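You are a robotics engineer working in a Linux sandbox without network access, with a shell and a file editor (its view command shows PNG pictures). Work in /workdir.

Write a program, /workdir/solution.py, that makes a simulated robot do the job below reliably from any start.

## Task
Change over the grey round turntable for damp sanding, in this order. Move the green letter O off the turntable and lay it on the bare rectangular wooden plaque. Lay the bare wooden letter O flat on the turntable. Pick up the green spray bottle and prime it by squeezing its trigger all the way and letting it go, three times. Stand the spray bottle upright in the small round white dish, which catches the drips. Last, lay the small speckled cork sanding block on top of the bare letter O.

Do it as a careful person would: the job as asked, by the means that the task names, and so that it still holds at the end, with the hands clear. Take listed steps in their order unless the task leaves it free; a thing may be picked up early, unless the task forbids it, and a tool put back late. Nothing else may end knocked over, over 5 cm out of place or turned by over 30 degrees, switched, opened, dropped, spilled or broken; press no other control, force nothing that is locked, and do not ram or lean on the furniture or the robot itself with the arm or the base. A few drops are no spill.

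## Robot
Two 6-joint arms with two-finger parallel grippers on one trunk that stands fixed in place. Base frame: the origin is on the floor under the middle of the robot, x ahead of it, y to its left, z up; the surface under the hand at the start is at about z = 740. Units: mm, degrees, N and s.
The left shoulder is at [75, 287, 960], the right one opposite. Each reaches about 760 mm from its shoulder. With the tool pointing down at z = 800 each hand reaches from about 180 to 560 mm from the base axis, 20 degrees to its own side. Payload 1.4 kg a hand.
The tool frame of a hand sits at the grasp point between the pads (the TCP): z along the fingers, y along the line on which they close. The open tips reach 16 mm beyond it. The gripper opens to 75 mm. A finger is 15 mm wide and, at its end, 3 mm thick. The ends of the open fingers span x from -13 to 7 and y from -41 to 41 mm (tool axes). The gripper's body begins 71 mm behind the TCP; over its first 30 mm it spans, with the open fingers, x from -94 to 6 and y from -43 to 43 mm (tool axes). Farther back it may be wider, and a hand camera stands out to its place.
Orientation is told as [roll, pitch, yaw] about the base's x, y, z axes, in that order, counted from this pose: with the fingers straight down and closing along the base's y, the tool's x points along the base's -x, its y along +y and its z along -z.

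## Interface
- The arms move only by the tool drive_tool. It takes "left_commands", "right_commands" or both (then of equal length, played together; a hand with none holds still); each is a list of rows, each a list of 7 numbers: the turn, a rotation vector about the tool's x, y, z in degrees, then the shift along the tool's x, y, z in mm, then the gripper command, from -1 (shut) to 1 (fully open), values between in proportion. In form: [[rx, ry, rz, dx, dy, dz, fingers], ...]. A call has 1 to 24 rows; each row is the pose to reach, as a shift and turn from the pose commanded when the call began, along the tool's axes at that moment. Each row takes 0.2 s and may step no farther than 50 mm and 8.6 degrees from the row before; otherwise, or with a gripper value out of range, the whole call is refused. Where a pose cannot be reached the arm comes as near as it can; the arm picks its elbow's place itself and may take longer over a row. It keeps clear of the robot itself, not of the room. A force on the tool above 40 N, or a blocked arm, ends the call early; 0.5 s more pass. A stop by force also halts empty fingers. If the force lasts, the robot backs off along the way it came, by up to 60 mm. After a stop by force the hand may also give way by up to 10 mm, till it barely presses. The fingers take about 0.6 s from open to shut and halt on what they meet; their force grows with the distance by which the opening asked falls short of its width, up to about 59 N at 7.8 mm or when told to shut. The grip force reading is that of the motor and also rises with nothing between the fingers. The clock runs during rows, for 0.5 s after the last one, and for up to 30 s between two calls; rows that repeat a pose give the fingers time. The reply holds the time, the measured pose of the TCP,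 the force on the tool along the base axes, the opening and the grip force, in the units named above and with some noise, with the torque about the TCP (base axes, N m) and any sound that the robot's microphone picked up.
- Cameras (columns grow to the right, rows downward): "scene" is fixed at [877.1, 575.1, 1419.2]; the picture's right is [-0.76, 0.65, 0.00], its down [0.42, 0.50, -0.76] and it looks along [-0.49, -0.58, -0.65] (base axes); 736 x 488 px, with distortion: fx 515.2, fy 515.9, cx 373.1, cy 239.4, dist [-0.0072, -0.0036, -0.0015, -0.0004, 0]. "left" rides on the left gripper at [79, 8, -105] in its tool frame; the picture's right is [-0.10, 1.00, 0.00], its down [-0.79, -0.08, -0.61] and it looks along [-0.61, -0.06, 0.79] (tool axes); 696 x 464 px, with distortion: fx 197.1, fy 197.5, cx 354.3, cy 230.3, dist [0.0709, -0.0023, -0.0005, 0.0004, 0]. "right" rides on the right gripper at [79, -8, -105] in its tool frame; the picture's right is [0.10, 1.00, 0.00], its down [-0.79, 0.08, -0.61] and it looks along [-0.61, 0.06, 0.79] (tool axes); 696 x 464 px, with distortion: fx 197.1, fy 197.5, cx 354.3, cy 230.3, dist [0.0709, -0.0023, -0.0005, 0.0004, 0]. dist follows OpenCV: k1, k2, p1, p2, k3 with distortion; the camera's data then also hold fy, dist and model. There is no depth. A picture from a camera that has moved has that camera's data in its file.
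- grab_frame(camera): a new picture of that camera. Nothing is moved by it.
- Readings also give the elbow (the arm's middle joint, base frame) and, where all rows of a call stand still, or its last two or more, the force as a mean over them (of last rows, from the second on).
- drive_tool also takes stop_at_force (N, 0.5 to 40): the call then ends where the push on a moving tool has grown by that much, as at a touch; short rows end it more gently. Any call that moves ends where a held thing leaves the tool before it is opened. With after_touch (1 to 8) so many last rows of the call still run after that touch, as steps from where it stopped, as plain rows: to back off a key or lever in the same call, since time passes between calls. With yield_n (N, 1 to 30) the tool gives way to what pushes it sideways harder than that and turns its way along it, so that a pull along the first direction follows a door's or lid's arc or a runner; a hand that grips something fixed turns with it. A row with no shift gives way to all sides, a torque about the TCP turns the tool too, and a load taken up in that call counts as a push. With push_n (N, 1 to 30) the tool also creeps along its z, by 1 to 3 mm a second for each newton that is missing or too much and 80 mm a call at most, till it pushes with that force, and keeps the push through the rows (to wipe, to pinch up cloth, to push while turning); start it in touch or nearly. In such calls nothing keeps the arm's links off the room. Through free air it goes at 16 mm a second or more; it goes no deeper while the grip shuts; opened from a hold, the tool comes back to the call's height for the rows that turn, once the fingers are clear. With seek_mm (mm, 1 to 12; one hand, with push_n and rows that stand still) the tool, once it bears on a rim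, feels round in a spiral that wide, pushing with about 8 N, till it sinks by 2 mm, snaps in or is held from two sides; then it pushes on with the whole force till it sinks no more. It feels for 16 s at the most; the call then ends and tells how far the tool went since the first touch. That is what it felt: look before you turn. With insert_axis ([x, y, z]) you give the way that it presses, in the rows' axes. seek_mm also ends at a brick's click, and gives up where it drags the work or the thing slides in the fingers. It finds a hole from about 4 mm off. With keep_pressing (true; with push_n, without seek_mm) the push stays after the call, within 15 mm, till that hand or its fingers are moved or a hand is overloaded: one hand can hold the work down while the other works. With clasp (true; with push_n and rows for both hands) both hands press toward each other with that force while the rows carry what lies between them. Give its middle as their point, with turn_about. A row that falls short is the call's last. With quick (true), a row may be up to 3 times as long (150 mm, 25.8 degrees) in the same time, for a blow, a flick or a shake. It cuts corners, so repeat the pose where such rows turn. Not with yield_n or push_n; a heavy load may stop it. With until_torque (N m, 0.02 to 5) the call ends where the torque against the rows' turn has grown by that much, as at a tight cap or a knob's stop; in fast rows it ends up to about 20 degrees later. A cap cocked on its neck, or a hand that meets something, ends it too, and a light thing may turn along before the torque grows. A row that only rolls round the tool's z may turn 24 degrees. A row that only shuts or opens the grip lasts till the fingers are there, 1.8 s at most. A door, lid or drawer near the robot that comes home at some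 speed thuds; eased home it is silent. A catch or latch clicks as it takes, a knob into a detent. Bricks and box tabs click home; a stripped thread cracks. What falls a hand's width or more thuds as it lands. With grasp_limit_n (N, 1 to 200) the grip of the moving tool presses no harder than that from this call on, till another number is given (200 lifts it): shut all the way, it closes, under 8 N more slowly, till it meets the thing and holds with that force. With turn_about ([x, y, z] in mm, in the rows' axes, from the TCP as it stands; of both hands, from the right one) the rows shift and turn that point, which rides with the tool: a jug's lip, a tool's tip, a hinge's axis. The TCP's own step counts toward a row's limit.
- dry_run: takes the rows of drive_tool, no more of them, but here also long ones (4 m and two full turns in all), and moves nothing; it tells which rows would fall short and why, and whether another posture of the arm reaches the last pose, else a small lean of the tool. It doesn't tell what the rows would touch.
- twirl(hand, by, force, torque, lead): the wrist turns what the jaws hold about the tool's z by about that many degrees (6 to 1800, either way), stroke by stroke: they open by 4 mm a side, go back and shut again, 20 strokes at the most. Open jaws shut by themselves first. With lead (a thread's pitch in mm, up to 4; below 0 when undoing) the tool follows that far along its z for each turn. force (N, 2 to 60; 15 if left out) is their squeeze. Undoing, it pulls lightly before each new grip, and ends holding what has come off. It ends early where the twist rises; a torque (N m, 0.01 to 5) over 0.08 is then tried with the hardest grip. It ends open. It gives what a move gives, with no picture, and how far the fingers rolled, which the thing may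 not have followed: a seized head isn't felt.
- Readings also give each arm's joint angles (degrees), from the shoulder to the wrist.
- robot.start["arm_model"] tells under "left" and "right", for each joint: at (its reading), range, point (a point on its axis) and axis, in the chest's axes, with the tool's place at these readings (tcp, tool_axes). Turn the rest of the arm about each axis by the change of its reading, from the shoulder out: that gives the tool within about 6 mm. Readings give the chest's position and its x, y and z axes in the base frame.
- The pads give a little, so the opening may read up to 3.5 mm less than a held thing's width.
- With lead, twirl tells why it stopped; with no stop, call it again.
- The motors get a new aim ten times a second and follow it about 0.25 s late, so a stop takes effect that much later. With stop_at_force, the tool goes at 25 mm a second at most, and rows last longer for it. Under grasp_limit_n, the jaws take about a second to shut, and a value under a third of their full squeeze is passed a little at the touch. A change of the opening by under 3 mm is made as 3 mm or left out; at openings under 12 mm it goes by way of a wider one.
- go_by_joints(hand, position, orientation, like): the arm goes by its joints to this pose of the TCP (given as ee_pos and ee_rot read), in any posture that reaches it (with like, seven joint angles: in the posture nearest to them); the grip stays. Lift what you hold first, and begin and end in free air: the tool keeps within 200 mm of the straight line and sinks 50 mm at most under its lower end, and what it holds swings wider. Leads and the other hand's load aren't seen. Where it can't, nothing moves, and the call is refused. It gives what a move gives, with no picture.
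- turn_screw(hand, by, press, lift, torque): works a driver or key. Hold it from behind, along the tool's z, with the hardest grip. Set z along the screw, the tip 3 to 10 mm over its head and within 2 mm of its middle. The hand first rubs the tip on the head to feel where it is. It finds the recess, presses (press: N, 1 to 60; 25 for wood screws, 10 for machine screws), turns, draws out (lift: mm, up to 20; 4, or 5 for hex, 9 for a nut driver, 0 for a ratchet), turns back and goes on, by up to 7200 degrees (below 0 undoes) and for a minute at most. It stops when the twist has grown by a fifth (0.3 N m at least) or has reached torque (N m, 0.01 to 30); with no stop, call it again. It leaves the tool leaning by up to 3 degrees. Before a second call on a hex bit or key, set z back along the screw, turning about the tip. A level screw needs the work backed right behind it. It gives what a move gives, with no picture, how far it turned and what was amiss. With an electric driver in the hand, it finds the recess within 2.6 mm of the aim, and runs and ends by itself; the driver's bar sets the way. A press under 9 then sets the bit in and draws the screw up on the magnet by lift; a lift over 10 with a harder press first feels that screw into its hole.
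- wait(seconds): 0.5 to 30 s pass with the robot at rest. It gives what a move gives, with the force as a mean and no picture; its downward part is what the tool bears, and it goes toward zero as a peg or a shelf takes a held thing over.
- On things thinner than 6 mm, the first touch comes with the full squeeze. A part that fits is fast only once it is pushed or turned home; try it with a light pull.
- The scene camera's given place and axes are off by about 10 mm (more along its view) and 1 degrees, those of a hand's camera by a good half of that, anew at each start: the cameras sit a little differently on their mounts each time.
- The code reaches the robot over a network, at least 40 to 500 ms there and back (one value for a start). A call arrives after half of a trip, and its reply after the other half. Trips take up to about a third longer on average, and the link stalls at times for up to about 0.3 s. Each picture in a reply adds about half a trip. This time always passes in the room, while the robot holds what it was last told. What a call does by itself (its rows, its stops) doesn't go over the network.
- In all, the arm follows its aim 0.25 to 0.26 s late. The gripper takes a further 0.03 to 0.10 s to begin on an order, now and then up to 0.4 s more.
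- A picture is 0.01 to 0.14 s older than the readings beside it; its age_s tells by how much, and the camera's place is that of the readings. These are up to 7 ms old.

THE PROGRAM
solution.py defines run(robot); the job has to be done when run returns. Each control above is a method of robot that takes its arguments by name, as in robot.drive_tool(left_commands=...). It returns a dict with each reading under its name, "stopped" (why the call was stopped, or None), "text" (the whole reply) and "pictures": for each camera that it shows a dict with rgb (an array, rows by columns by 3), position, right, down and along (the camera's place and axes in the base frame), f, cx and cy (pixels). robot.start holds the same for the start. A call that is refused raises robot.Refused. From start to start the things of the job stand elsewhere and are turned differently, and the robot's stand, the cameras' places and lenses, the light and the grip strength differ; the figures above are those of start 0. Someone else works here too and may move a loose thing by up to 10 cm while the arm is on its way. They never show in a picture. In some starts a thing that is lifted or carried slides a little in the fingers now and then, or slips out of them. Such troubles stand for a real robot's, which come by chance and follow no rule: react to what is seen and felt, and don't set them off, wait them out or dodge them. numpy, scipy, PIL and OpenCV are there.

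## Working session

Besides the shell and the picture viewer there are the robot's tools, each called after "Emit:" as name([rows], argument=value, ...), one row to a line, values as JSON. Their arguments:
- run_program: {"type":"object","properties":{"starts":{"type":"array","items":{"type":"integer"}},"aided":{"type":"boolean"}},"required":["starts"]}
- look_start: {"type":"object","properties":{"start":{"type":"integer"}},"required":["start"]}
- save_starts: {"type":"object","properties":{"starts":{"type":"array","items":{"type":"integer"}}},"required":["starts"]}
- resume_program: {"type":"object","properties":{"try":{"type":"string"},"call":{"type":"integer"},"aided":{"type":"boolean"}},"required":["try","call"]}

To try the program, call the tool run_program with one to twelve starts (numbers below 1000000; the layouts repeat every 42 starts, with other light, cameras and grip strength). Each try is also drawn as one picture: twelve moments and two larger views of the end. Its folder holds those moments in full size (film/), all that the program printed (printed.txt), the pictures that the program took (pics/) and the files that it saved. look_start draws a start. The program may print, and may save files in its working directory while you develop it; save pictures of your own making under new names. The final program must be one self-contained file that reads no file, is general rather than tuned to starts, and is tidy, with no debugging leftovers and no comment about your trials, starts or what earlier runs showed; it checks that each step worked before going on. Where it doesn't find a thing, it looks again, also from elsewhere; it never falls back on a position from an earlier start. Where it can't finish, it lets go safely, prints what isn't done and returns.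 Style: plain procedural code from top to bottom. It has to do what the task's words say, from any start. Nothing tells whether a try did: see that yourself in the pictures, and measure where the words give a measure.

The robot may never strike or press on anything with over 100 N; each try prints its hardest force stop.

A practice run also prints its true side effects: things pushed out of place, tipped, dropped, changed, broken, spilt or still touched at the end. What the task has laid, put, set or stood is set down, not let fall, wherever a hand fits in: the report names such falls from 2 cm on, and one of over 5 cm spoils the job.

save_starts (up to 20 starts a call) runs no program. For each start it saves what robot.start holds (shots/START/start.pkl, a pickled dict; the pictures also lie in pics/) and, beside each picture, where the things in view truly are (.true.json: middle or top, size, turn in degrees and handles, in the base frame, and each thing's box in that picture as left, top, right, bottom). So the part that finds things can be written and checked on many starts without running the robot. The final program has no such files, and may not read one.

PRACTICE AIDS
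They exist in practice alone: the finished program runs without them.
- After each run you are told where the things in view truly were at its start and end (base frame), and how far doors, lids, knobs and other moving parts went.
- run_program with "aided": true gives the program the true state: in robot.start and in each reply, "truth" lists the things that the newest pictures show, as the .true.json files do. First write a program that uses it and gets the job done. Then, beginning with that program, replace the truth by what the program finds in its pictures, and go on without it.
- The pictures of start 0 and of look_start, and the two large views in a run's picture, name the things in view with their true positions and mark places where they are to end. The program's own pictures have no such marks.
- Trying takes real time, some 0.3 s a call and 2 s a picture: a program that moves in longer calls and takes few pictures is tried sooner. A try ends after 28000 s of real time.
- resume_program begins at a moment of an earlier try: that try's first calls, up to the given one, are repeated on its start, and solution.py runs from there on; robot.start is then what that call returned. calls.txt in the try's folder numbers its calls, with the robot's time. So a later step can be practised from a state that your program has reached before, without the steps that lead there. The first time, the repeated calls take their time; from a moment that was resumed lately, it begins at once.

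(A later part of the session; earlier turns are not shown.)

```bash
cd /workdir; cat > tab.py <<'EOF'
import json, glob, pickle, numpy as np, os
names=['ring letter','bare plaque','bare oh letter','banding wheel top','water mister','mixing dish','sanding block']
def truth(i):
    d={}
    for c in ('left','right','scene'):
        for t in json.load(open(f'shots/{i}/pics/000_{c}.true.json'))['things']:
            d[t['name']]=t
    return d
ids=sorted(int(x) for x in os.listdir('shots'))
if __name__=='__main__':
  for i in ids:
    d=truth(i); s=pickle.load(open(f'shots/{i}/start.pkl','rb'))
    row=f'{i:3d} '
    for n in names:
        if n not in d: row+=' MISSING |'; continue
        t=d[n]; c=t.get('centre',t.get('top'))
        row+=f'{c[0]:4.0f},{c[1]:4.0f},{c[2]:3.0f} {t["yaw"]:4.0f}|'
    print(row)
  for i in ids:
    s=pickle.load(open(f'shots/{i}/start.pkl','rb'))
    p=s['pictures']['scene']
    print(i,s['left_ee_pos'],s['right_ee_pos'],s['chest position'],p['position'],p['f'],s['pictures']['left']['f'],s['pictures']['left']['rgb'].shape)
EOF
python3 tab.py; python3 -c "
from tab import *
import collections
S=collections.defaultdict(set)
for i in ids:
    for n,t in truth(i).items(): S[n].add(tuple(t.get('size',[])))
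for n in S: print(n,list(S[n])[:5])
"
```

```text
  0  608,-172,813    1| 688, -22,749  -38| 337,-218,755    6| 601,-163,798 -135| 524,  80,852  149| 591, 282,754 -137| 311,  -3,755  140|
  1  626,  18,813 -170| 670, 169,749    9| 507,-190,755  -83| 640,  10,798  -90| 445,  98,852   96| 419, 363,754  143| 293,-114,755   82|
  2  584,-195,813   47| 657,   8,749  -46| 386,-273,755   77| 601,-163,798 -135| 560, 185,852 -135| 748, 258,754 -132| 299,  29,755   20|
  3  582,-170,813  100| 698,   8,749  134| 284,-106,755 -150| 601,-163,798 -135| 487, 198,852 -139| 691, 291,754  -17| 517,  14,755  109|
  4  661,-146,813  -32| 718,  20,749  -49| 416,-215,755 -104| MISSING | 492, 164,852  146| 748, 313,754   11| 395,  43,755 -142|
  5  622,-162,813   68| 687,  -4,749  135| 346,-260,755 -128| 601,-163,798 -135| 541, 209,852 -122| 702, 243,754  -41| 346, -54,755  144|
  6  678, -59,813 -116| 627, 120,749    6| 491,-260,755 -157| 690, -40,798  -90| 335,  61,852   87| 346, 192,754 -104| 482, -34,755 -154|
  7  575,-247,813  127| 665, -76,749  141| 389,-372,755  -51| 601,-233,798 -135| 389,  81,852 -132| 563, 130,754  158| 446,-114,755 -124|
  8  666, -17,813   93| 627, 164,749  172| 422,-186,755  -10| 640,  10,798  -90| 277,  10,852   52| 411, 385,754 -104| 412,  95,755   21|
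  9  606,-143,813  112| 664, -18,749  -48| 429,-227,755  -44| 601,-163,798 -135| 559, 150,852  121| 649, 318,754   -9| 331,-124,755 -145|
 10  609,-135,813   57| 716, -33,749  149| 284,-158,755   62| 601,-163,798 -135| 474, 176,852    2| 631, 231,754  -79| 445,   0,755  149|
 11  574,-153,813   46| 673,  10,749  115| 383,-136,755 -147| 601,-163,798 -135| 429,  80,852   77| 721, 262,754  127| 304,  13,755  -91|
 12  579, 363,813   22| 560, 560,749    0| 399, 139,755  164| 590, 360,798  -90| 266, 372,853   -1| 379, 618,754    7| 396, 352,755 -157|
 13  588, 282,813   -7| 574, 492,749  179| 306, 106,755   45| 590, 310,798  -90| 413, 486,852   38| 332, 622,754   44| 329, 291,755  163|
 14  637,-146,813   59| 699,  43,749  -32| 415,-235,755  140| 636,-127,798 -135| 540, 228,852  123| 760, 279,754  133| 430,  30,755   59|
 15  549,-184,813 -163| 675, -66,749  121| 238,-168,755   38| 566,-198,798 -135| 416, -90,852   84| 610, 287,754  172| 321,  75,755 -133|
 16  687,  -8,813   15| 604, 153,749 -176| 601,-290,755 -164| 690, -40,798  -90| 348, -23,852  143| 467, 321,754 -118| 366,-184,755   49|
 17  614,-175,813 -104| 678,   1,749  -56| 312,-156,755   55| 601,-163,798 -135| 431, 112,852  122| 598, 304,754 -120| 332,  37,755 -135|
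 18  570,-164,813   52| 689,  22,749  -44| 283,-160,755  -81| 601,-163,798 -135| 494,  97,852  -58| 655, 289,754   43| 406,  14,755  156|
 19  597,-148,813  -51| 703, -20,749  151| 342,-216,755  157| 601,-163,798 -135| 437,  -8,852   46| 634, 167,754   52| 330,  13,755 -115|
 20  568,-155,813 -130| 692,  -3,749  -49| 382,-233,755 -119| 601,-163,798 -135| 468,  97,852  120| 576, 201,754  -15| 298, -28,755 -158|
 21  559, 341,813   -3| 573, 530,749  158| 325, 153,755  -97| 540, 360,798  -90| 356, 547,852 -175| 207, 560,754  178| 218, 351,755  145|
 22  618,-157,813   34| 663,  13,749  126| 368,-181,755   58| 601,-163,798 -135| 381,  55,852  125| 595, 211,754 -124| 481, -33,755  132|
 23  643,-114,813  137| 678,  97,749  135| 295, -87,755 -174| 636,-127,798 -135| 380,  69,852   56| 612, 302,754 -105| 486, -31,755 -100|
 24  585,-169,813  136| 689,   9,749  -55| 356,-228,755   52| MISSING | 422,  77,852  -25| 588, 222,754 -106| 489, -57,755  -34|
 25  687, -18,813  -42| 635, 137,749    4| 587,-224,755   28| 690, -40,798  -90| 367,  63,852 -174| 442, 345,754  -60| 511, -54,755  173|
 26  503, 303,813  177| 579, 490,749  174| 386,  91,755  -12| 540, 310,798  -90| 389, 471,852  103| 312, 641,754  -61| 301, 360,755   81|
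 27  547,-197,813 -143| 654, -47,749  117| 304,-232,755 -117| 566,-198,798 -135| 544,  85,852  -72| 488, 235,754  -47| 264, -47,755   79|
 29  605,-146,813   21| 726, -47,749  -61| 280, -83,755   29| 601,-163,798 -135| 586,  71,852  -37| 554, 258,754  109| 422, -16,755 -153|
 30  586,-165,813  145| 721,   0,749  -45| 315,-172,755  -57| 601,-163,798 -135| 513, 114,852  -60| 572, 251,754  154| 443, -79,755  155|
 31  637, -98,813  -29| 711,  35,749  -28| 308, -64,755 -125| 636,-127,798 -135| 524, 112,852  -45| 568, 231,754    5| 375, 100,755 -170|
 32  571, 364,813   33| 627, 510,749 -177| 493,  82,755   91| 590, 360,798  -90| 251, 450,852 -129| 280, 601,754  -76| 262, 282,755   48|
 33  538, 332,813   43| 510, 501,749   -7| 368,  83,755   11| 540, 310,798  -90| 202, 466,852    1| 286, 662,754  137| 328, 283,755 -162|
 34  615,-147,813 -172| 728, -44,749  -63| 397,-115,755  167| 601,-163,798 -135| 470, 178,852  -33| 610, 245,754  -46| 293,  12,755 -128|
 35  617,  11,813   93| 602, 169,749    5| 578,-240,755   29| 640,  10,798  -90| 295,  70,852  -24| 404, 292,754   18| 320,-106,755  117|
 36  299,-587,813  -38| 510,-560,749  -90|  98,-514,755  173| 310,-590,798  180| 390,-383,852  128| 603,-374,754   -4| 268,-229,755 -153|
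 37  631,-230,813 -129| 726, -80,749  137| 277,-153,755  -44| 636,-198,798 -135| 595,  51,852  163| 738, 222,754  171| 442, -91,755  -21|
 38  573,-228,813   49| 695, -90,749  -28| 345,-204,755  112| 601,-233,798 -135| 414,  78,852  -23| 575,  94,754  117| 433, -93,755  132|
 39  570, 328,813 -171| 560, 510,749    0| 561,  91,755 -108| 590, 310,798  -90| 425, 335,852  176| 344, 523,754  163| 291, 321,755  172|
 40  502, 321,813    2| 604, 499,749    8| 446,  51,755   64| 540, 310,798  -90| 256, 402,852 -167| 184, 646,754  179| 304, 215,755   86|
 41  559, 292,813  161| 591, 490,749    0| 365,  95,755 -163| 540, 310,798  -90| 207, 432,852  -81| 341, 519,754    4| 311, 300,755  154|
 42  608,-172,813    1| 688, -22,749  -38| 337,-218,755    6| 601,-163,798 -135| 524,  80,852  149| 591, 282,754 -137| 311,  -3,755  140|
 43  626,  18,813 -170| 670, 169,749    9| 507,-190,755  -83| 640,  10,798  -90| 445,  97,852   96| 419, 363,754  143| 293,-114,755   82|
 84  608,-173,813    1| 688, -22,749  -38| 337,-218,755    6| 601,-163,798 -135| 524,  80,852  149| 591, 281,754 -137| 311,  -3,755  140|
 85  626,  18,813 -170| 670, 169,749    9| 507,-190,755  -83| 640,  10,798  -90| 445,  97,852   96| 419, 363,754  143| 293,-114,755   82|
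 86  584,-195,813   47| 657,   8,749  -46| 386,-273,755   77| 601,-163,798 -135| 560, 185,852 -135| 748, 258,754 -132| 299,  29,755   20|
0 [259.4, 86.2, 993.6] [250.3, -477.1, 990.8] [0.2, 0.0, 960.0] [ 877.1  575.1 1419.2] 515.2 197.1 (464, 696, 3)
1 [284.6, 171.7, 1032.3] [271.5, -448.4, 988.2] [0.1, -0.1, 960.0] [1347.6 -145.4 1850.6] 656.7 197.1 (464, 696, 3)
2 [262.3, 79.4, 991.8] [253.1, -473.5, 990.0] [-0.0, 0.1, 960.1] [ 965.2 -790.7 1855.3] 656.7 197.1 (464, 696, 3)
3 [287.6, 171.9, 991.5] [268.3, -457.6, 989.7] [0.0, 0.1, 960.0] [1018.5 -240.3 1639.6] 596.1 197.1 (464, 696, 3)
4 [294.7, 156.3, 1017.9] [262.1, -459.8, 993.1] [0.0, -0.2, 960.0] [1525.9  493.3 1555.5] 656.7 197.1 (464, 696, 3)
5 [264.3, 74.9, 992.0] [287.4, -167.9, 1012.5] [-0.1, 0.1, 959.8] [1086.8 -443.4 1934.1] 656.7 197.1 (464, 696, 3)
6 [306.9, 129.5, 992.2] [288.2, -164.7, 991.1] [0.1, -0.0, 960.0] [ 998.4 -219.8 1574.7] 470.2 197.1 (464, 696, 3)
7 [268.2, 53.6, 992.2] [333.7, -262.9, 1023.9] [0.1, 0.1, 959.9] [ 841.  -337.4 1627. ] 515.3 197.1 (464, 696, 3)
8 [286.8, 170.6, 991.9] [259.6, -84.7, 992.5] [-0.1, -0.0, 960.0] [1054.6  -67.7 1434.5] 492.9 197.1 (464, 696, 3)
9 [302.1, 143.1, 991.9] [253.0, -473.7, 989.5] [-0.1, -0.2, 960.2] [1047.1  -12.9 1678.1] 656.7 197.1 (464, 696, 3)
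10 [309.4, 121.1, 992.1] [259.6, -464.2, 1021.8] [0.2, 0.0, 960.1] [ 576.4 -571.  1645.4] 579.0 197.1 (464, 696, 3)
11 [259.7, 86.1, 992.0] [294.1, -154.6, 1030.8] [0.1, -0.0, 960.0] [1138.5   98.9 1510.6] 594.4 197.1 (464, 696, 3)
12 [245.9, 311.8, 876.5] [246.3, -311.1, 877.7] [0.1, 0.1, 959.9] [1801.3 -113.9 1839.4] 656.7 197.1 (464, 696, 3)
13 [274.4, 342.7, 1033.3] [270.7, 3.8, 992.1] [0.0, 0.0, 959.9] [1474.9   97.3 1534.9] 656.7 197.1 (464, 696, 3)
14 [257.3, 90.0, 1023.7] [264.9, -460.5, 990.1] [-0.1, -0.1, 959.9] [1212.7 -158.5 1484.4] 578.3 197.1 (464, 696, 3)
15 [269.7, 47.0, 992.1] [322.5, -223.2, 991.3] [-0.0, 0.1, 960.3] [1166.3  656.9 1720.7] 656.7 197.1 (464, 696, 3)
16 [272.2, 443.5, 987.1] [305.4, -132.5, 992.0] [0.1, 0.2, 959.9] [1142.4  419.1 1406.3] 609.9 197.1 (464, 696, 3)
17 [257.8, 86.6, 991.8] [258.7, -463.8, 1024.3] [0.2, 0.0, 959.8] [1225.1 -165.6 1420.7] 619.2 197.1 (464, 696, 3)
18 [258.3, 86.6, 1024.7] [257.0, -468.9, 989.7] [-0.1, 0.2, 960.0] [1403.3  139.5 1763.5] 656.7 197.1 (464, 696, 3)
19 [267.5, 49.4, 992.5] [239.8, -487.3, 1016.4] [-0.0, -0.2, 959.9] [ 894.4 -421.4 1604.8] 593.4 197.1 (464, 696, 3)
20 [258.2, 84.7, 1017.7] [285.3, -173.5, 991.8] [0.1, -0.1, 960.2] [ 928.1  193.4 1583.6] 549.7 197.1 (464, 696, 3)
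21 [265.0, 290.9, 991.1] [394.4, -301.3, 884.5] [0.1, -0.2, 960.0] [1267.1  -39.3 1862.4] 656.7 197.1 (464, 696, 3)
22 [261.6, 75.1, 992.1] [288.9, -166.1, 1012.7] [0.0, -0.1, 960.0] [1036.9  214.3 1469.2] 587.7 197.1 (464, 696, 3)
23 [311.2, 118.3, 992.4] [308.6, -124.4, 992.0] [-0.1, 0.1, 960.0] [1226.4  -87.8 1401.9] 656.7 197.1 (464, 696, 3)
24 [315.5, 111.5, 992.2] [244.3, -482.8, 989.8] [-0.0, 0.0, 960.0] [ 662.5  655.  1407.4] 510.6 197.1 (464, 696, 3)
25 [259.6, 87.1, 991.3] [309.6, -122.3, 992.4] [-0.3, 0.2, 960.1] [1063.6 -422.3 1386.4] 496.3 197.1 (464, 696, 3)
26 [244.1, 372.6, 1028.7] [397.3, -302.7, 884.6] [-0.1, 0.1, 960.0] [-441.7 1004.8 1616. ] 656.7 197.1 (464, 696, 3)
27 [260.6, 79.7, 992.0] [239.5, -488.1, 990.3] [0.1, -0.1, 960.0] [1566.4 -154.6 2019.7] 656.7 197.1 (464, 696, 3)
29 [298.0, 147.7, 1013.9] [257.8, -469.5, 989.8] [0.1, -0.2, 960.1] [ 712.7  624.9 1452.9] 535.9 197.1 (464, 696, 3)
30 [313.4, 111.5, 992.6] [252.0, -475.6, 989.7] [0.0, -0.0, 960.1] [1074.7  603.  1767.3] 656.7 197.1 (464, 696, 3)
31 [298.8, 145.5, 991.9] [269.0, -451.3, 989.2] [-0.1, -0.0, 960.0] [1082.3  584.1 1769.8] 656.7 197.1 (464, 696, 3)
32 [294.4, 407.8, 991.8] [270.6, 21.9, 990.4] [0.1, -0.0, 959.9] [1091.4  249.2 1464.6] 543.6 197.1 (464, 696, 3)
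33 [259.1, 296.2, 990.8] [399.3, -301.2, 884.0] [-0.0, -0.0, 959.8] [ 626.3 1339.6 2240.5] 656.7 197.1 (464, 696, 3)
34 [251.5, 105.4, 1030.0] [292.4, -158.2, 991.7] [0.1, 0.1, 960.1] [1040.8  369.6 1413.9] 579.7 197.1 (464, 696, 3)
35 [315.0, 107.2, 992.3] [258.9, -88.8, 991.6] [0.1, 0.1, 960.0] [1202.6  417.1 1806.7] 656.7 197.1 (464, 696, 3)
36 [306.6, 300.1, 1030.9] [298.4, -432.6, 1030.5] [-0.2, -0.2, 959.7] [ 647.4  392.4 1607. ] 656.7 197.1 (464, 696, 3)
37 [263.0, 75.4, 991.9] [242.0, -485.3, 990.5] [0.0, 0.0, 960.0] [ 648.9 -810.  1514.4] 623.8 197.1 (464, 696, 3)
38 [264.9, 62.6, 1022.5] [230.6, -494.9, 990.1] [0.2, 0.1, 960.0] [ 468.1 -798.9 1439.6] 604.9 197.1 (464, 696, 3)
39 [296.1, 381.5, 991.5] [271.7, 11.2, 992.0] [0.1, 0.1, 959.9] [ 323.2  991.6 1331.8] 564.3 197.1 (464, 696, 3)
40 [295.0, 440.4, 991.0] [272.6, 16.5, 991.6] [-0.1, -0.1, 960.1] [1128.1  838.7 1785.4] 656.7 197.1 (464, 696, 3)
41 [295.8, 328.5, 992.0] [396.2, -302.3, 884.2] [0.1, 0.1, 959.8] [1099.   109.8 1463. ] 602.7 197.1 (464, 696, 3)
42 [305.1, 135.3, 996.0] [299.2, -145.0, 991.8] [0.0, 0.0, 959.9] [ 935.6  452.7 1495. ] 511.9 197.1 (464, 696, 3)
43 [234.5, 137.7, 1034.8] [271.2, -448.5, 988.2] [-0.1, 0.0, 960.0] [1112.4 -793.2 1709. ] 656.7 197.1 (464, 696, 3)
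84 [313.4, 121.8, 997.2] [287.7, -168.0, 1032.0] [-0.2, 0.1, 960.2] [1304.5 -699.1 1523.3] 656.7 197.1 (464, 696, 3)
85 [252.8, 100.1, 1025.5] [271.3, -448.8, 988.4] [-0.1, 0.0, 960.0] [1401.3  -58.6 1805. ] 656.7 197.1 (464, 696, 3)
86 [248.8, 114.7, 1023.1] [253.2, -473.6, 990.2] [0.0, 0.1, 959.9] [1186.  -265.4 1490.1] 561.9 197.1 (464, 696, 3)
ring letter [(110.0, 150.0, 31.0)]
bare plaque [(170.0, 110.0, 18.0)]
bare oh letter [(110.0, 150.0, 31.0)]
banding wheel top [(152.0, 152.0)]
water mister [(99.0, 52.0, 225.0)]
small spray bottle trigger [()]
mixing dish [(104.0, 101.0, 28.0)]
sanding block [(110.0, 62.0, 30.0)]
jar lid [(68.0, 67.0, 14.0), (50.0, 50.0, 14.0)]
stencilled tee letter [(106.0, 150.0, 31.0)]
mosaic letter [(114.0, 150.0, 31.0)]
sage paint jar [(72.0, 71.0, 83.0)]
tub lid [(115.0, 113.0, 9.0)]
grey paintbrush [(200.0, 12.0, 12.0)]
filler tub [(102.0, 99.0, 50.0)]
crumpled glove [()]
stencilled serif letter [(80.0, 153.0, 31.0)]
bare aitch letter [(104.0, 150.0, 31.0)]
black paintbrush [(205.0, 13.0, 13.0)]
banding wheel head [()]
banding wheel [(150.0, 150.0, 43.0)]
rinse tub [(114.0, 111.0, 127.0)]
filler crumb [(11.0, 8.0, 3.0)]
daisy letter [(113.0, 145.0, 36.0)]
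bare ell letter [(93.0, 150.0, 31.0)]
mint paint jar [(51.0, 50.0, 70.0)]
```

```bash
cd /workdir && python3 -c "
import cv2
a=cv2.imread('shots/10/pics/000_scene.png')[0:260,230:530]
b=cv2.imread('shots/8/pics/000_scene.png')[0:260,190:490]
c=cv2.imread('shots/7/pics/000_scene.png')[0:260,80:380]
d=cv2.imread('shots/7/pics/000_scene.png')[0:260,330:630]
import numpy as np
m=np.vstack([np.hstack([a,b]),np.hstack([c,d])])
m=(255*(m/255.)**0.6).astype('uint8')
cv2.imwrite('/tmp/a.png',cv2.resize(m,None,fx=2.3,fy=2.3,interpolation=cv2.INTER_CUBIC))
"
cat > solution.py <<'EOF'
import time
import numpy as np
def run(robot):
    print(dir(robot))
    t=time.time()
    r=robot.drive_tool(left_commands=[[0,0,0,0,0,-10,1]])
    print(r['text'], list(r.keys()), list(r['pictures'].keys()), time.time()-t)
    r=robot.grab_frame(camera='left')
    print(r['text'], list(r.keys()), list(r['pictures'].keys()), time.time()-t)
    r=robot.dry_run(left_commands=[[0,0,0,-400,0,-10,1]])
    print(r['text'], list(r.keys()), time.time()-t)
    r=robot.go_by_joints(hand='left',position=[450,250,1050],orientation=[0,-50,-20])
    print(r['text'], list(r.keys()), list(r['pictures'].keys()), time.time()-t)
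    r=robot.wait(seconds=0.5)
    print(r['text'], list(r.keys()), list(r['pictures'].keys()), time.time()-t)
    r=robot.grab_frame(camera='scene')
    print(r.get('truth'))
    r=robot.grab_frame(camera='left')
    r=robot.drive_tool(left_commands=[[0,0,0,0,0,0,-1]])
    print(r['text'], list(r.keys()), list(r['pictures'].keys()), time.time()-t)
    r=robot.grab_frame(camera='left')
EOF
```

```text
(no output)
```

View /tmp/a.png

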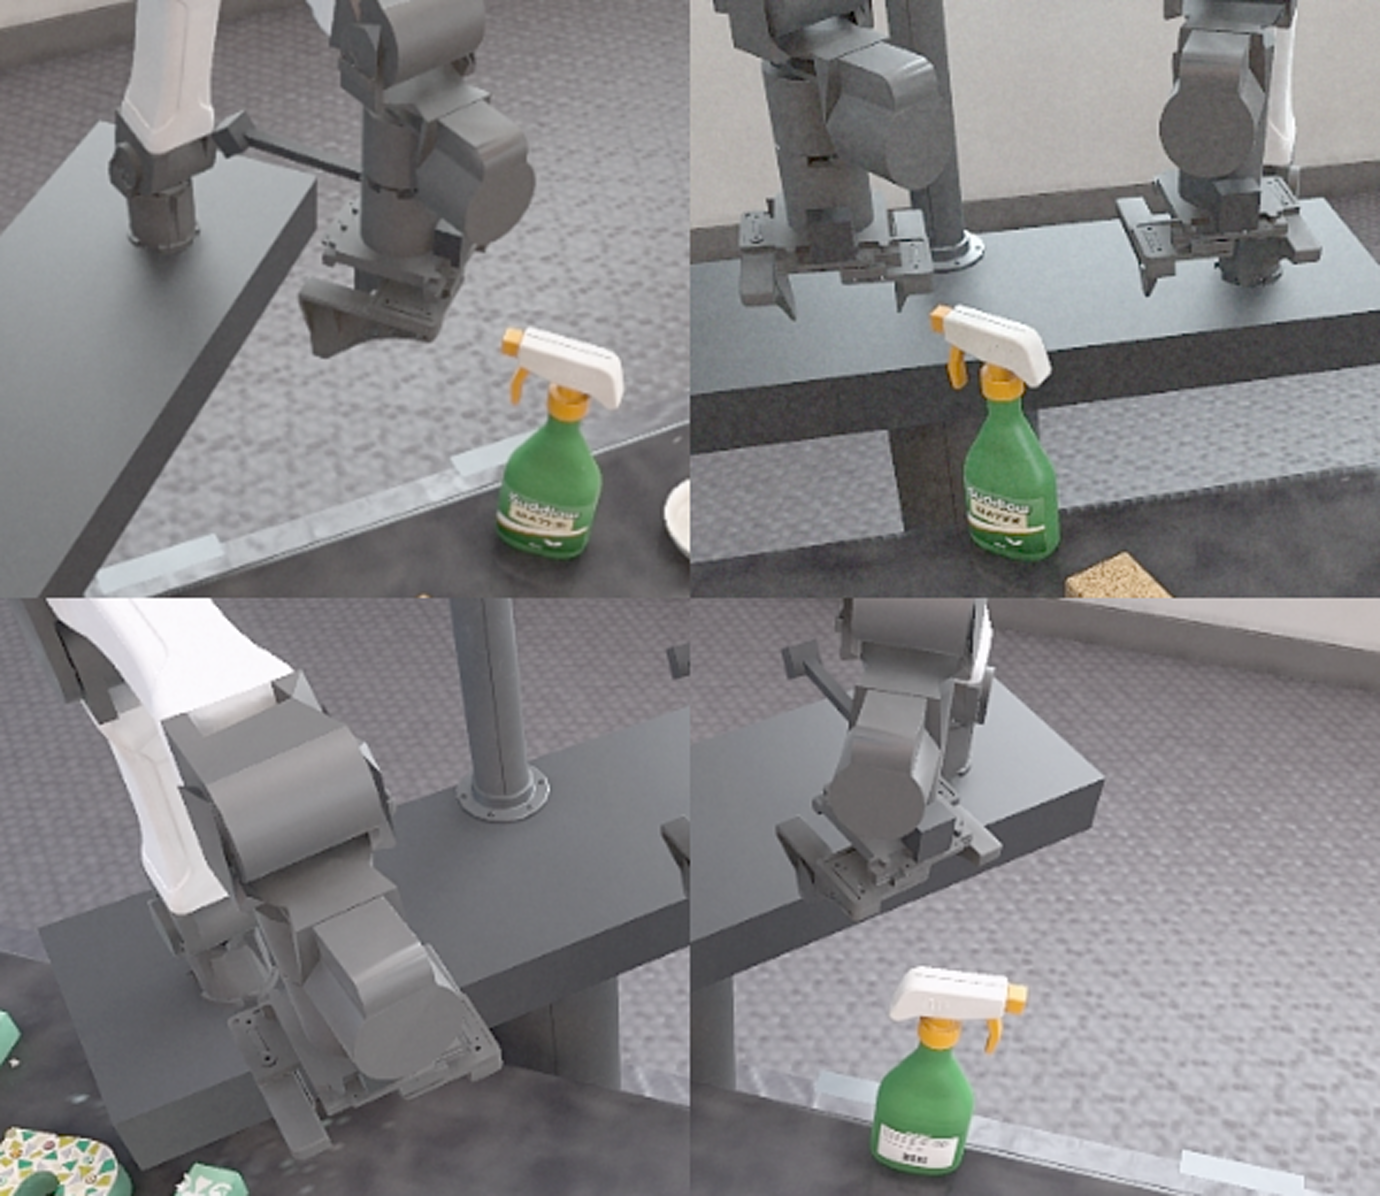

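Emit:
run_program(starts=[0], aided=true)

```text
start 0: the program ran to its end; ended at 5 s after 9 calls; force stops 0; side effects: none; picture: runs/004_start0/film.png
truly, at the start (base frame, mm): ring letter middle [608.0, -172.0, 813.0], turned 1.0 degrees; bare plaque middle [688.0, -22.0, 749.0], turned -38.0 degrees; bare oh letter middle [337.0, -218.0, 755.0], turned 6.0 degrees; banding wheel top top [601.0, -163.0, 798.0], turned -135.0 degrees; water mister middle [524.0, 80.0, 852.0], turned 149.0 degrees; small spray bottle trigger middle [550.0, 64.0, 920.0], turned to -0.0 degrees (shut 0.0, open 20.0); mixing dish middle [591.0, 282.0, 754.0], turned -137.0 degrees; sanding block middle [311.0, -3.0, 755.0], turned 140.0 degrees; jar lid middle [319.0, -624.0, 819.0], turned 160.0 degrees; stencilled tee letter middle [222.0, -365.0, 755.0], turned -135.0 degrees; mosaic letter middle [135.0, -457.0, 755.0], turned -135.0 degrees; sage paint jar middle [319.0, -624.0, 782.0], turned 160.0 degrees; tub lid middle [81.0, -632.0, 789.0], turned 171.0 degrees; grey paintbrush middle [457.0, -532.0, 746.0], turned -57.0 degrees; filler tub middle [81.0, -632.0, 765.0], turned 171.0 degrees; crumpled glove middle [423.0, -648.0, 746.0]
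truly, at the end (base frame, mm): ring letter middle [608.0, -172.0, 813.0], turned 1.0 degrees; bare plaque middle [688.0, -22.0, 749.0], turned -38.0 degrees; bare oh letter middle [337.0, -218.0, 755.0], turned 6.0 degrees; banding wheel top top [601.0, -163.0, 798.0], turned -135.0 degrees; water mister middle [524.0, 80.0, 852.0], turned 149.0 degrees; small spray bottle trigger middle [550.0, 64.0, 920.0], turned to -0.0 degrees (shut 0.0, open 20.0); mixing dish middle [591.0, 282.0, 754.0], turned -137.0 degrees; sanding block middle [311.0, -3.0, 755.0], turned 140.0 degrees; jar lid middle [319.0, -624.0, 819.0], turned 160.0 degrees; stencilled tee letter middle [222.0, -365.0, 755.0], turned -135.0 degrees; mosaic letter middle [135.0, -457.0, 755.0], turned -135.0 degrees; sage paint jar middle [319.0, -624.0, 782.0], turned 160.0 degrees; tub lid middle [81.0, -632.0, 789.0], turned 171.0 degrees; grey paintbrush middle [457.0, -532.0, 746.0], turned -57.0 degrees; filler tub middle [81.0, -632.0, 765.0], turned 171.0 degrees; crumpled glove middle [423.0, -648.0, 746.0]
truly, parts that move: small spray bottle trigger turns from 0 (shut) to 20 (open) degrees: -0 at the start, -0 to -0 on the way, -0 at the end
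770.0]}, {'name': 'jar lid', 'centre': [319.0, -624.0, 819.0], 'size': [68.0, 67.0, 14.0], 'yaw': 160.0, 'tilt': 0, 'foot_top_z': [812.0, 826.0]}, {'name': 'stencilled tee letter', 'centre': [222.0, -365.0, 755.0], 'size': [106.0, 150.0, 31.0], 'yaw': -135.0, 'tilt': 0, 'foot_top_z': [740.0, 771.0]}, {'name': 'mosaic letter', 'centre': [135.0, -457.0, 755.0], 'size': [114.0, 150.0, 31.0], 'yaw': -135.0, 'tilt': 0, 'foot_top_z': [740.0, 771.0]}, {'name': 'sage paint jar', 'centre': [319.0, -624.0, 782.0], 'size': [72.0, 71.0, 83.0], 'yaw': 160.0, 'tilt': 0, 'foot_top_z': [740.0, 823.0]}, {'name': 'tub lid', 'centre': [81.0, -632.0, 789.0], 'size': [115.0, 113.0, 9.0], 'yaw': 171.0, 'tilt': 0, 'foot_top_z': [785.0, 794.0]}, {'name': 'grey paintbrush', 'centre': [457.0, -532.0, 746.0], 'size': [200.0, 12.0, 12.0], 'yaw': -57.0, 'tilt': 1, 'foot_top_z': [738.0, 754.0]}, {'name': 'filler tub', 'centre': [81.0, -632.0, 765.0], 'size': [102.0, 99.0, 50.0], 'yaw': 171.0, 'tilt': 0, 'foot_top_z': [740.0, 790.0]}, {'name': 'crumpled glove', 'centre': [423.0, -648.0, 746.0], 'corners': [[444.0, -696.0, 746.0], [481.0, -658.0, 747.0], [419.0, -596.0, 745.0], [369.0, -639.0, 741.0]], 'top_z': 758.0}]
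time_s: 4.9
left_ee_pos: [451.8, 248.9, 1050.3]
left_ee_rot: [0.1, -50.2, -20.0]
left_contact_force: [1.4, -0.9, 0.8]
left_mean force: [1.96, -1.2, 1.09]
left_ft_torque: [0.03, 0.01, 0.03]
left_width: 0.0
left_finger_force: 44.9
left_joint angles: [3.2, -6.3, 0.0, 106.3, 31.1, 77.3, -10.9]
left_elbow: [51.0, 299.8, 1222.2]
right_ee_pos: [250.3, -477.1, 990.7]
right_ee_rot: [-0.3, -0.1, -0.2]
right_contact_force: [-0.1, -0.1, 0.4]
right_mean force: [-0.1, -0.07, 0.24]
right_ft_torque: [-0.02, 0.01, 0.04]
right_width: 75.0
right_finger_force: 0.1
right_joint angles: [-37.0, 4.5, 0.0, 97.5, 77.8, 90.2, -36.8]
right_elbow: [91.9, -324.1, 1223.0]
left joints allow a turn about the tool's z of: [110.0, -130.0]
chest position: [0.2, 0.0, 960.0]
chest axes: [[1.0, 0.0, 0.0], [0.0, 1.0, 0.0], [0.0, 0.0, 1.0]] ['stopped', 'text', 'time_s', 'left_ee_pos', 'left_ee_rot', 'left_contact_force', 'left_mean force', 'left_ft_torque', 'left_width', 'left_finger_force', 'left_joint angles', 'left_elbow', 'right_ee_pos', 'right_ee_rot', 'right_contact_force', 'right_mean force', 'right_ft_torque', 'right_width', 'right_finger_force', 'right_joint angles', 'right_elbow', "left joints allow a turn about the tool's z of", 'chest position', 'chest axes', 'truth', 'pictures'] [] 7.743108034133911
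```

```bash
cd /workdir && ls -R runs/004_start0; cut -c1-700 runs/004_start0/printed.txt | grep -v -E "^right_|^chest p" | head -90; cat runs/004_start0/calls.txt
```

```text
runs/004_start0:
calls.txt
film
film.png
pics
printed.txt
solution.py

runs/004_start0/film:
00_0s.png
01_0s.png
02_0s.png
03_3s.png
04_3s.png
05_3s.png
06_3s.png
07_3s.png
08_3s.png
09_5s.png
10_5s.png
11_5s.png

runs/004_start0/pics:
000_left.json
000_left.png
000_right.json
000_right.png
000_scene.json
000_scene.png
002_left.json
002_left.png
006_scene.json
006_scene.png
007_left.json
007_left.png
009_left.json
009_left.png
['Refused', '__class__', '__delattr__', '__dict__', '__dir__', '__doc__', '__eq__', '__firstlineno__', '__format__', '__ge__', '__getattr__', '__getattribute__', '__getstate__', '__gt__', '__hash__', '__init__', '__init_subclass__', '__le__', '__lt__', '__module__', '__ne__', '__new__', '__reduce__', '__reduce_ex__', '__repr__', '__setattr__', '__sizeof__', '__static_attributes__', '__str__', '__subclasshook__', '__weakref__', '_answer', '_n', 'start']
time_s: 0.8
left_ee_pos: [259.3, 87.1, 1002.4]
left_ee_rot: [0.0, 0.3, -0.1]
left_contact_force: [-2.6, 1.5, -3.5]
left_ft_torque: [-0.03, -0.04, 0.03]
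left_width: 75.0
left_finger_force: 0.0
left_joint angles: [41.1, 11.7, 0.0, 86.6, 82.0, 89.8, 41.0]
left_elbow: [115.0, 252.0, 1219.0]
left joints allow a turn about the tool's z of: [170.0, -70.0]
chest axes: [[1.0, 0.0, 0.0], [0.0, 1.0, 0.0], [0.0, 0.0, 1.0]] ['stopped', 'text', 'time_s', 'left_ee_pos', 'left_ee_rot', 'left_contact_force', 'left_ft_torque', 'left_width', 'left_finger_force', 'left_joint angles', 'left_elbow', 'right_ee_pos', 'right_ee_rot', 'right_contact_force', 'right_ft_torque', 'right_width', 'right_finger_force', 'right_joint angles', 'right_elbow', "left joints allow a turn about the tool's z of", 'chest position', 'chest axes', 'truth', 'pictures'] [] 0.5036032199859619
taken ['stopped', 'text', 'taken', 'truth', 'pictures'] ['left'] 1.9368791580200195
left hand would fall short: row 1 (row 1: joint 4 at its end (1 is at the shoulder); short by 319.0 mm and 0.0 degrees; no clear posture reaches the last pose from here) ['stopped', 'text', 'left hand would fall short', 'truth', 'pictures'] 2.1628408432006836
time_s: 2.2
left_ee_pos: [452.4, 245.8, 1051.9]
left_ee_rot: [-0.3, -50.3, -19.8]
left_contact_force: [1.2, -1.2, 0.0]
left_ft_torque: [-0.02, -0.06, 0.1]
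left_width: 75.0
left_finger_force: 0.1
left_joint angles: [3.8, -6.1, 0.0, 105.8, 31.2, 77.4, -10.4]
left_elbow: [51.9, 301.0, 1223.1]
chest axes: [[1.0, 0.0001, 0.0], [-0.0001, 1.0, 0.0], [0.0, 0.0, 1.0]] ['stopped', 'text', 'time_s', 'left_ee_pos', 'left_ee_rot', 'left_contact_force', 'left_ft_torque', 'left_width', 'left_finger_force', 'left_joint angles', 'left_elbow', 'right_ee_pos', 'right_ee_rot', 'right_contact_force', 'right_ft_torque', 'right_width', 'right_finger_force', 'right_joint angles', 'right_elbow', 'chest position', 'chest axes', 'truth', 'pictures'] [] 3.0406012535095215
time_s: 3.3
left_ee_pos: [452.7, 248.9, 1051.8]
left_ee_rot: [-0.2, -50.3, -19.5]
left_contact_force: [2.3, -1.2, 0.7]
left_mean force: [2.06, -1.04, 1.44]
left_ft_torque: [-0.01, -0.07, 0.08]
left_width: 75.0
left_finger_force: 0.0
left_joint angles: [3.3, -6.1, 0.0, 105.8, 31.2, 77.4, -10.6]
left_elbow: [52.0, 300.2, 1223.1]
chest axes: [[1.0, 0.0, 0.0], [0.0, 1.0, 0.0], [0.0, 0.0, 1.0]] ['stopped', 'text', 'time_s', 'left_ee_pos', 'left_ee_rot', 'left_contact_force', 'left_mean force', 'left_ft_torque', 'left_width', 'left_finger_force', 'left_joint angles', 'left_elbow', 'right_ee_pos', 'right_ee_rot', 'right_contact_force', 'right_mean force', 'right_ft_torque', 'right_width', 'right_finger_force', 'right_joint angles', 'right_elbow', 'chest position', 'chest axes', 'truth', 'pictures'] [] 3.58402419090271
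[{'name': 'ring letter', 'centre': [608.0, -172.0, 813.0], 'size': [110.0, 150.0, 31.0], 'yaw': 1.0, 'tilt': 0, 'foot_top_z': [798.0, 829.0]}, {'name': 'bare plaque', 'centre': [688.0, -22.0, 749.0], 'size': [170.0, 110.0, 18.0], 'yaw': -38.0, 'tilt': 0, 'foot_top_z': [740.0, 758.0]}, {'name': 'bare oh letter', 'centre': [337.0, -218.0, 755.0], 'size': [110.0, 150.0, 31.0], 'yaw': 6.0, 'tilt': 0, 'foot_top_z': [740.0, 771.0]}, {'name': 'banding wheel top', 'top': [601.0, -163.0, 798.0], 'size': [152.0, 152.0], 'yaw': -135.0}, {'name': 'water mister', 'centre': [524.0, 80.0, 852.0], 'size': [99.0, 52.0, 225.0], 'yaw': 149.0, 'tilt': 0, 'foot_top_z': [740.0, 965.0]}, {'name': 'small spray bott
time_s: 4.9
left_ee_pos: [451.8, 248.9, 1050.3]
left_ee_rot: [0.1, -50.2, -20.0]
left_contact_force: [1.4, -0.9, 0.8]
left_mean force: [1.96, -1.2, 1.09]
left_ft_torque: [0.03, 0.01, 0.03]
left_width: 0.0
left_finger_force: 44.9
left_joint angles: [3.2, -6.3, 0.0, 106.3, 31.1, 77.3, -10.9]
left_elbow: [51.0, 299.8, 1222.2]
left joints allow a turn about the tool's z of: [110.0, -130.0]
chest axes: [[1.0, 0.0, 0.0], [0.0, 1.0, 0.0], [0.0, 0.0, 1.0]] ['stopped', 'text', 'time_s', 'left_ee_pos', 'left_ee_rot', 'left_contact_force', 'left_mean force', 'left_ft_torque', 'left_width', 'left_finger_force', 'left_joint angles', 'left_elbow', 'right_ee_pos', 'right_ee_rot', 'right_contact_force', 'right_mean force', 'right_ft_torque', 'right_width', 'right_finger_force', 'right_joint angles', 'right_elbow', "left joints allow a turn about the tool's z of", 'chest position', 'chest axes', 'truth', 'pictures'] [] 7.743108034133911
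1 0.8 s drive_tool
2 0.8 s grab_frame
3 1.0 s dry_run
4 2.2 s go_by_joints
5 3.3 s wait
6 3.4 s grab_frame
7 3.5 s grab_frame
8 4.9 s drive_tool
9 5.0 s grab_frame
```

```bash
cd /workdir && python3 -c "
import cv2, numpy as np
p='runs/004_start0/pics/'
a=[cv2.imread(p+n) for n in ['007_left.png','009_left.png']]
s=cv2.imread(p+'006_scene.png')
f=cv2.imread('runs/004_start0/film/11_5s.png'); print(f.shape)
m=np.vstack([np.hstack(a),np.hstack([cv2.resize(s,(696,464)),cv2.resize(f,(696,464))])])
m=(255*(m/255.)**0.8).astype('uint8')
cv2.imwrite('/tmp/a.png',m)
"
```

```text
(400, 640, 3)
```

View /tmp/a.png

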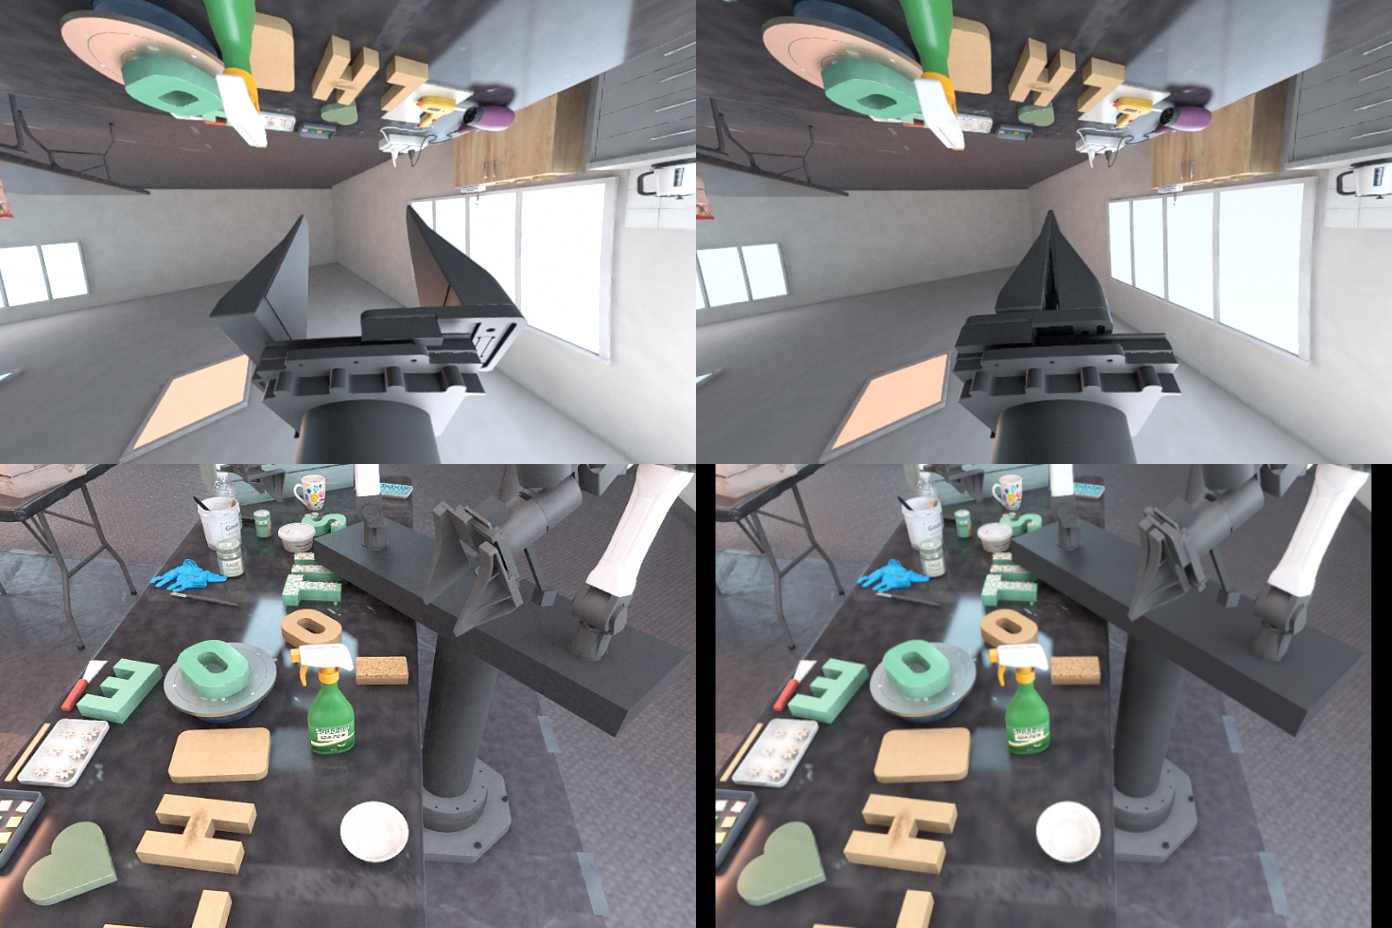

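```bash
cd /workdir && cat > /tmp/k.py <<'EOF'
import pickle, numpy as np
from scipy.spatial.transform import Rotation as Ro
np.set_printoptions(precision=2,suppress=True,linewidth=200)
for i in (0,12,21,36):
  s=pickle.load(open(f'shots/{i}/start.pkl','rb'))
  for h in ('left','right'):
    m=s['arm_model'][h]
    P=np.array(m['point']+[m['tcp']],float); A=np.array(m['axis']+m['tool_axes'],float)
    for j in range(7):
        if j==2: continue
        R=Ro.from_rotvec(-np.radians(m['at'][j])*A[j]/np.linalg.norm(A[j])).as_matrix()
        P[j+1:]=(P[j+1:]-P[j])@R.T+P[j]; A[j+1:]=A[j+1:]@R.T
    print(i,h,m['at']); print(P.T); 
    if i==0: print(A.T)
EOF
python3 /tmp/k.py
```

```text
0 left [41.22, 11.63, 0.0, 88.75, 79.84, 89.79, 41.02]
[[ 60.    79.98  79.98  80.05  20.03 -19.45  20.04  64.05]
 [300.   299.96 299.96 299.98 299.98 300.01 264.75 133.72]
 [-40.9    0.     0.   264.03 509.01 583.06 583.04 583.02]]
[[ 0. -0.  0. -0. -0. -1. -0.  1. -0.  0.]
 [ 0.  1.  0.  1.  1. -0.  1.  0.  0. -1.]
 [-1.  0.  0. -0.  0.  0. -0.  0.  1.  0.]]
0 right [-37.01, 4.46, 0.0, 97.51, 77.78, 90.22, -36.83]
[[  60.     80.     80.     80.03   20.03  -19.49   19.97   64.04]
 [-300.   -299.95 -299.95 -299.98 -299.93 -299.94 -264.62 -133.68]
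 [ -40.9     0.      0.    264.    508.94  582.92  582.98  582.98]]
[[ 0.  0.  0.  0.  0.  1.  0.  1.  0.  0.]
 [ 0.  1.  0.  1.  1. -0.  1. -0.  0.  1.]
 [ 1.  0.  0. -0.  0.  0.  0.  0. -1.  0.]]
12 left [-0.22, -51.26, 0.0, 163.55, 27.65, 89.63, -16.23]
[[ 60.    80.    80.    80.    20.01 -19.53  19.94  63.97]
 [300.   300.02 300.02 300.01 299.96 299.97 264.69 133.61]
 [-40.9    0.     0.   263.98 508.93 582.95 583.01 582.95]]
12 right [0.21, -51.28, 0.0, 163.32, 27.87, 89.76, -16.44]
[[  60.     80.     80.     79.96   19.94  -19.56   19.91   63.9 ]
 [-300.   -299.97 -299.97 -299.93 -299.93 -300.   -264.74 -133.66]
 [ -40.9     0.      0.    264.    508.98  583.02  583.03  583.02]]
21 left [1.76, -5.06, 0.0, 106.91, 78.05, 89.6, 1.75]
[[ 60.    80.01  80.01  79.99  19.99 -19.5   19.98  63.99]
 [300.   300.01 300.01 300.   300.01 300.02 264.79 133.75]
 [-40.9    0.     0.   264.03 509.05 583.12 583.06 583.07]]
21 right [-0.18, 26.81, 0.0, 93.38, 60.43, 90.06, -0.3]
[[  60.     80.     80.     80.03   20.02  -19.48   20.04   63.95]
 [-300.   -299.94 -299.94 -299.97 -300.02 -300.   -264.68 -133.7 ]
 [ -40.9     0.      0.    263.99  508.94  582.91  582.91  582.89]]
36 left [0.23, 4.77, 0.0, 87.98, 86.97, 90.29, -0.25]
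[[ 60.    80.    80.    80.05  20.03 -19.51  19.96  64.01]
 [300.   299.98 299.98 299.97 299.96 300.02 264.71 133.72]
 [-40.9    0.     0.   264.02 508.92 582.92 582.88 582.85]]
36 right [-25.38, 9.49, 0.0, 82.68, 87.49, 89.57, -25.15]
[[  60.     80.     80.     79.99   19.97  -19.58   19.94   63.97]
 [-300.   -299.92 -299.92 -299.97 -299.95 -300.02 -264.75 -133.72]
 [ -40.9     0.      0.    264.01  509.05  583.09  583.08  583.11]]
```

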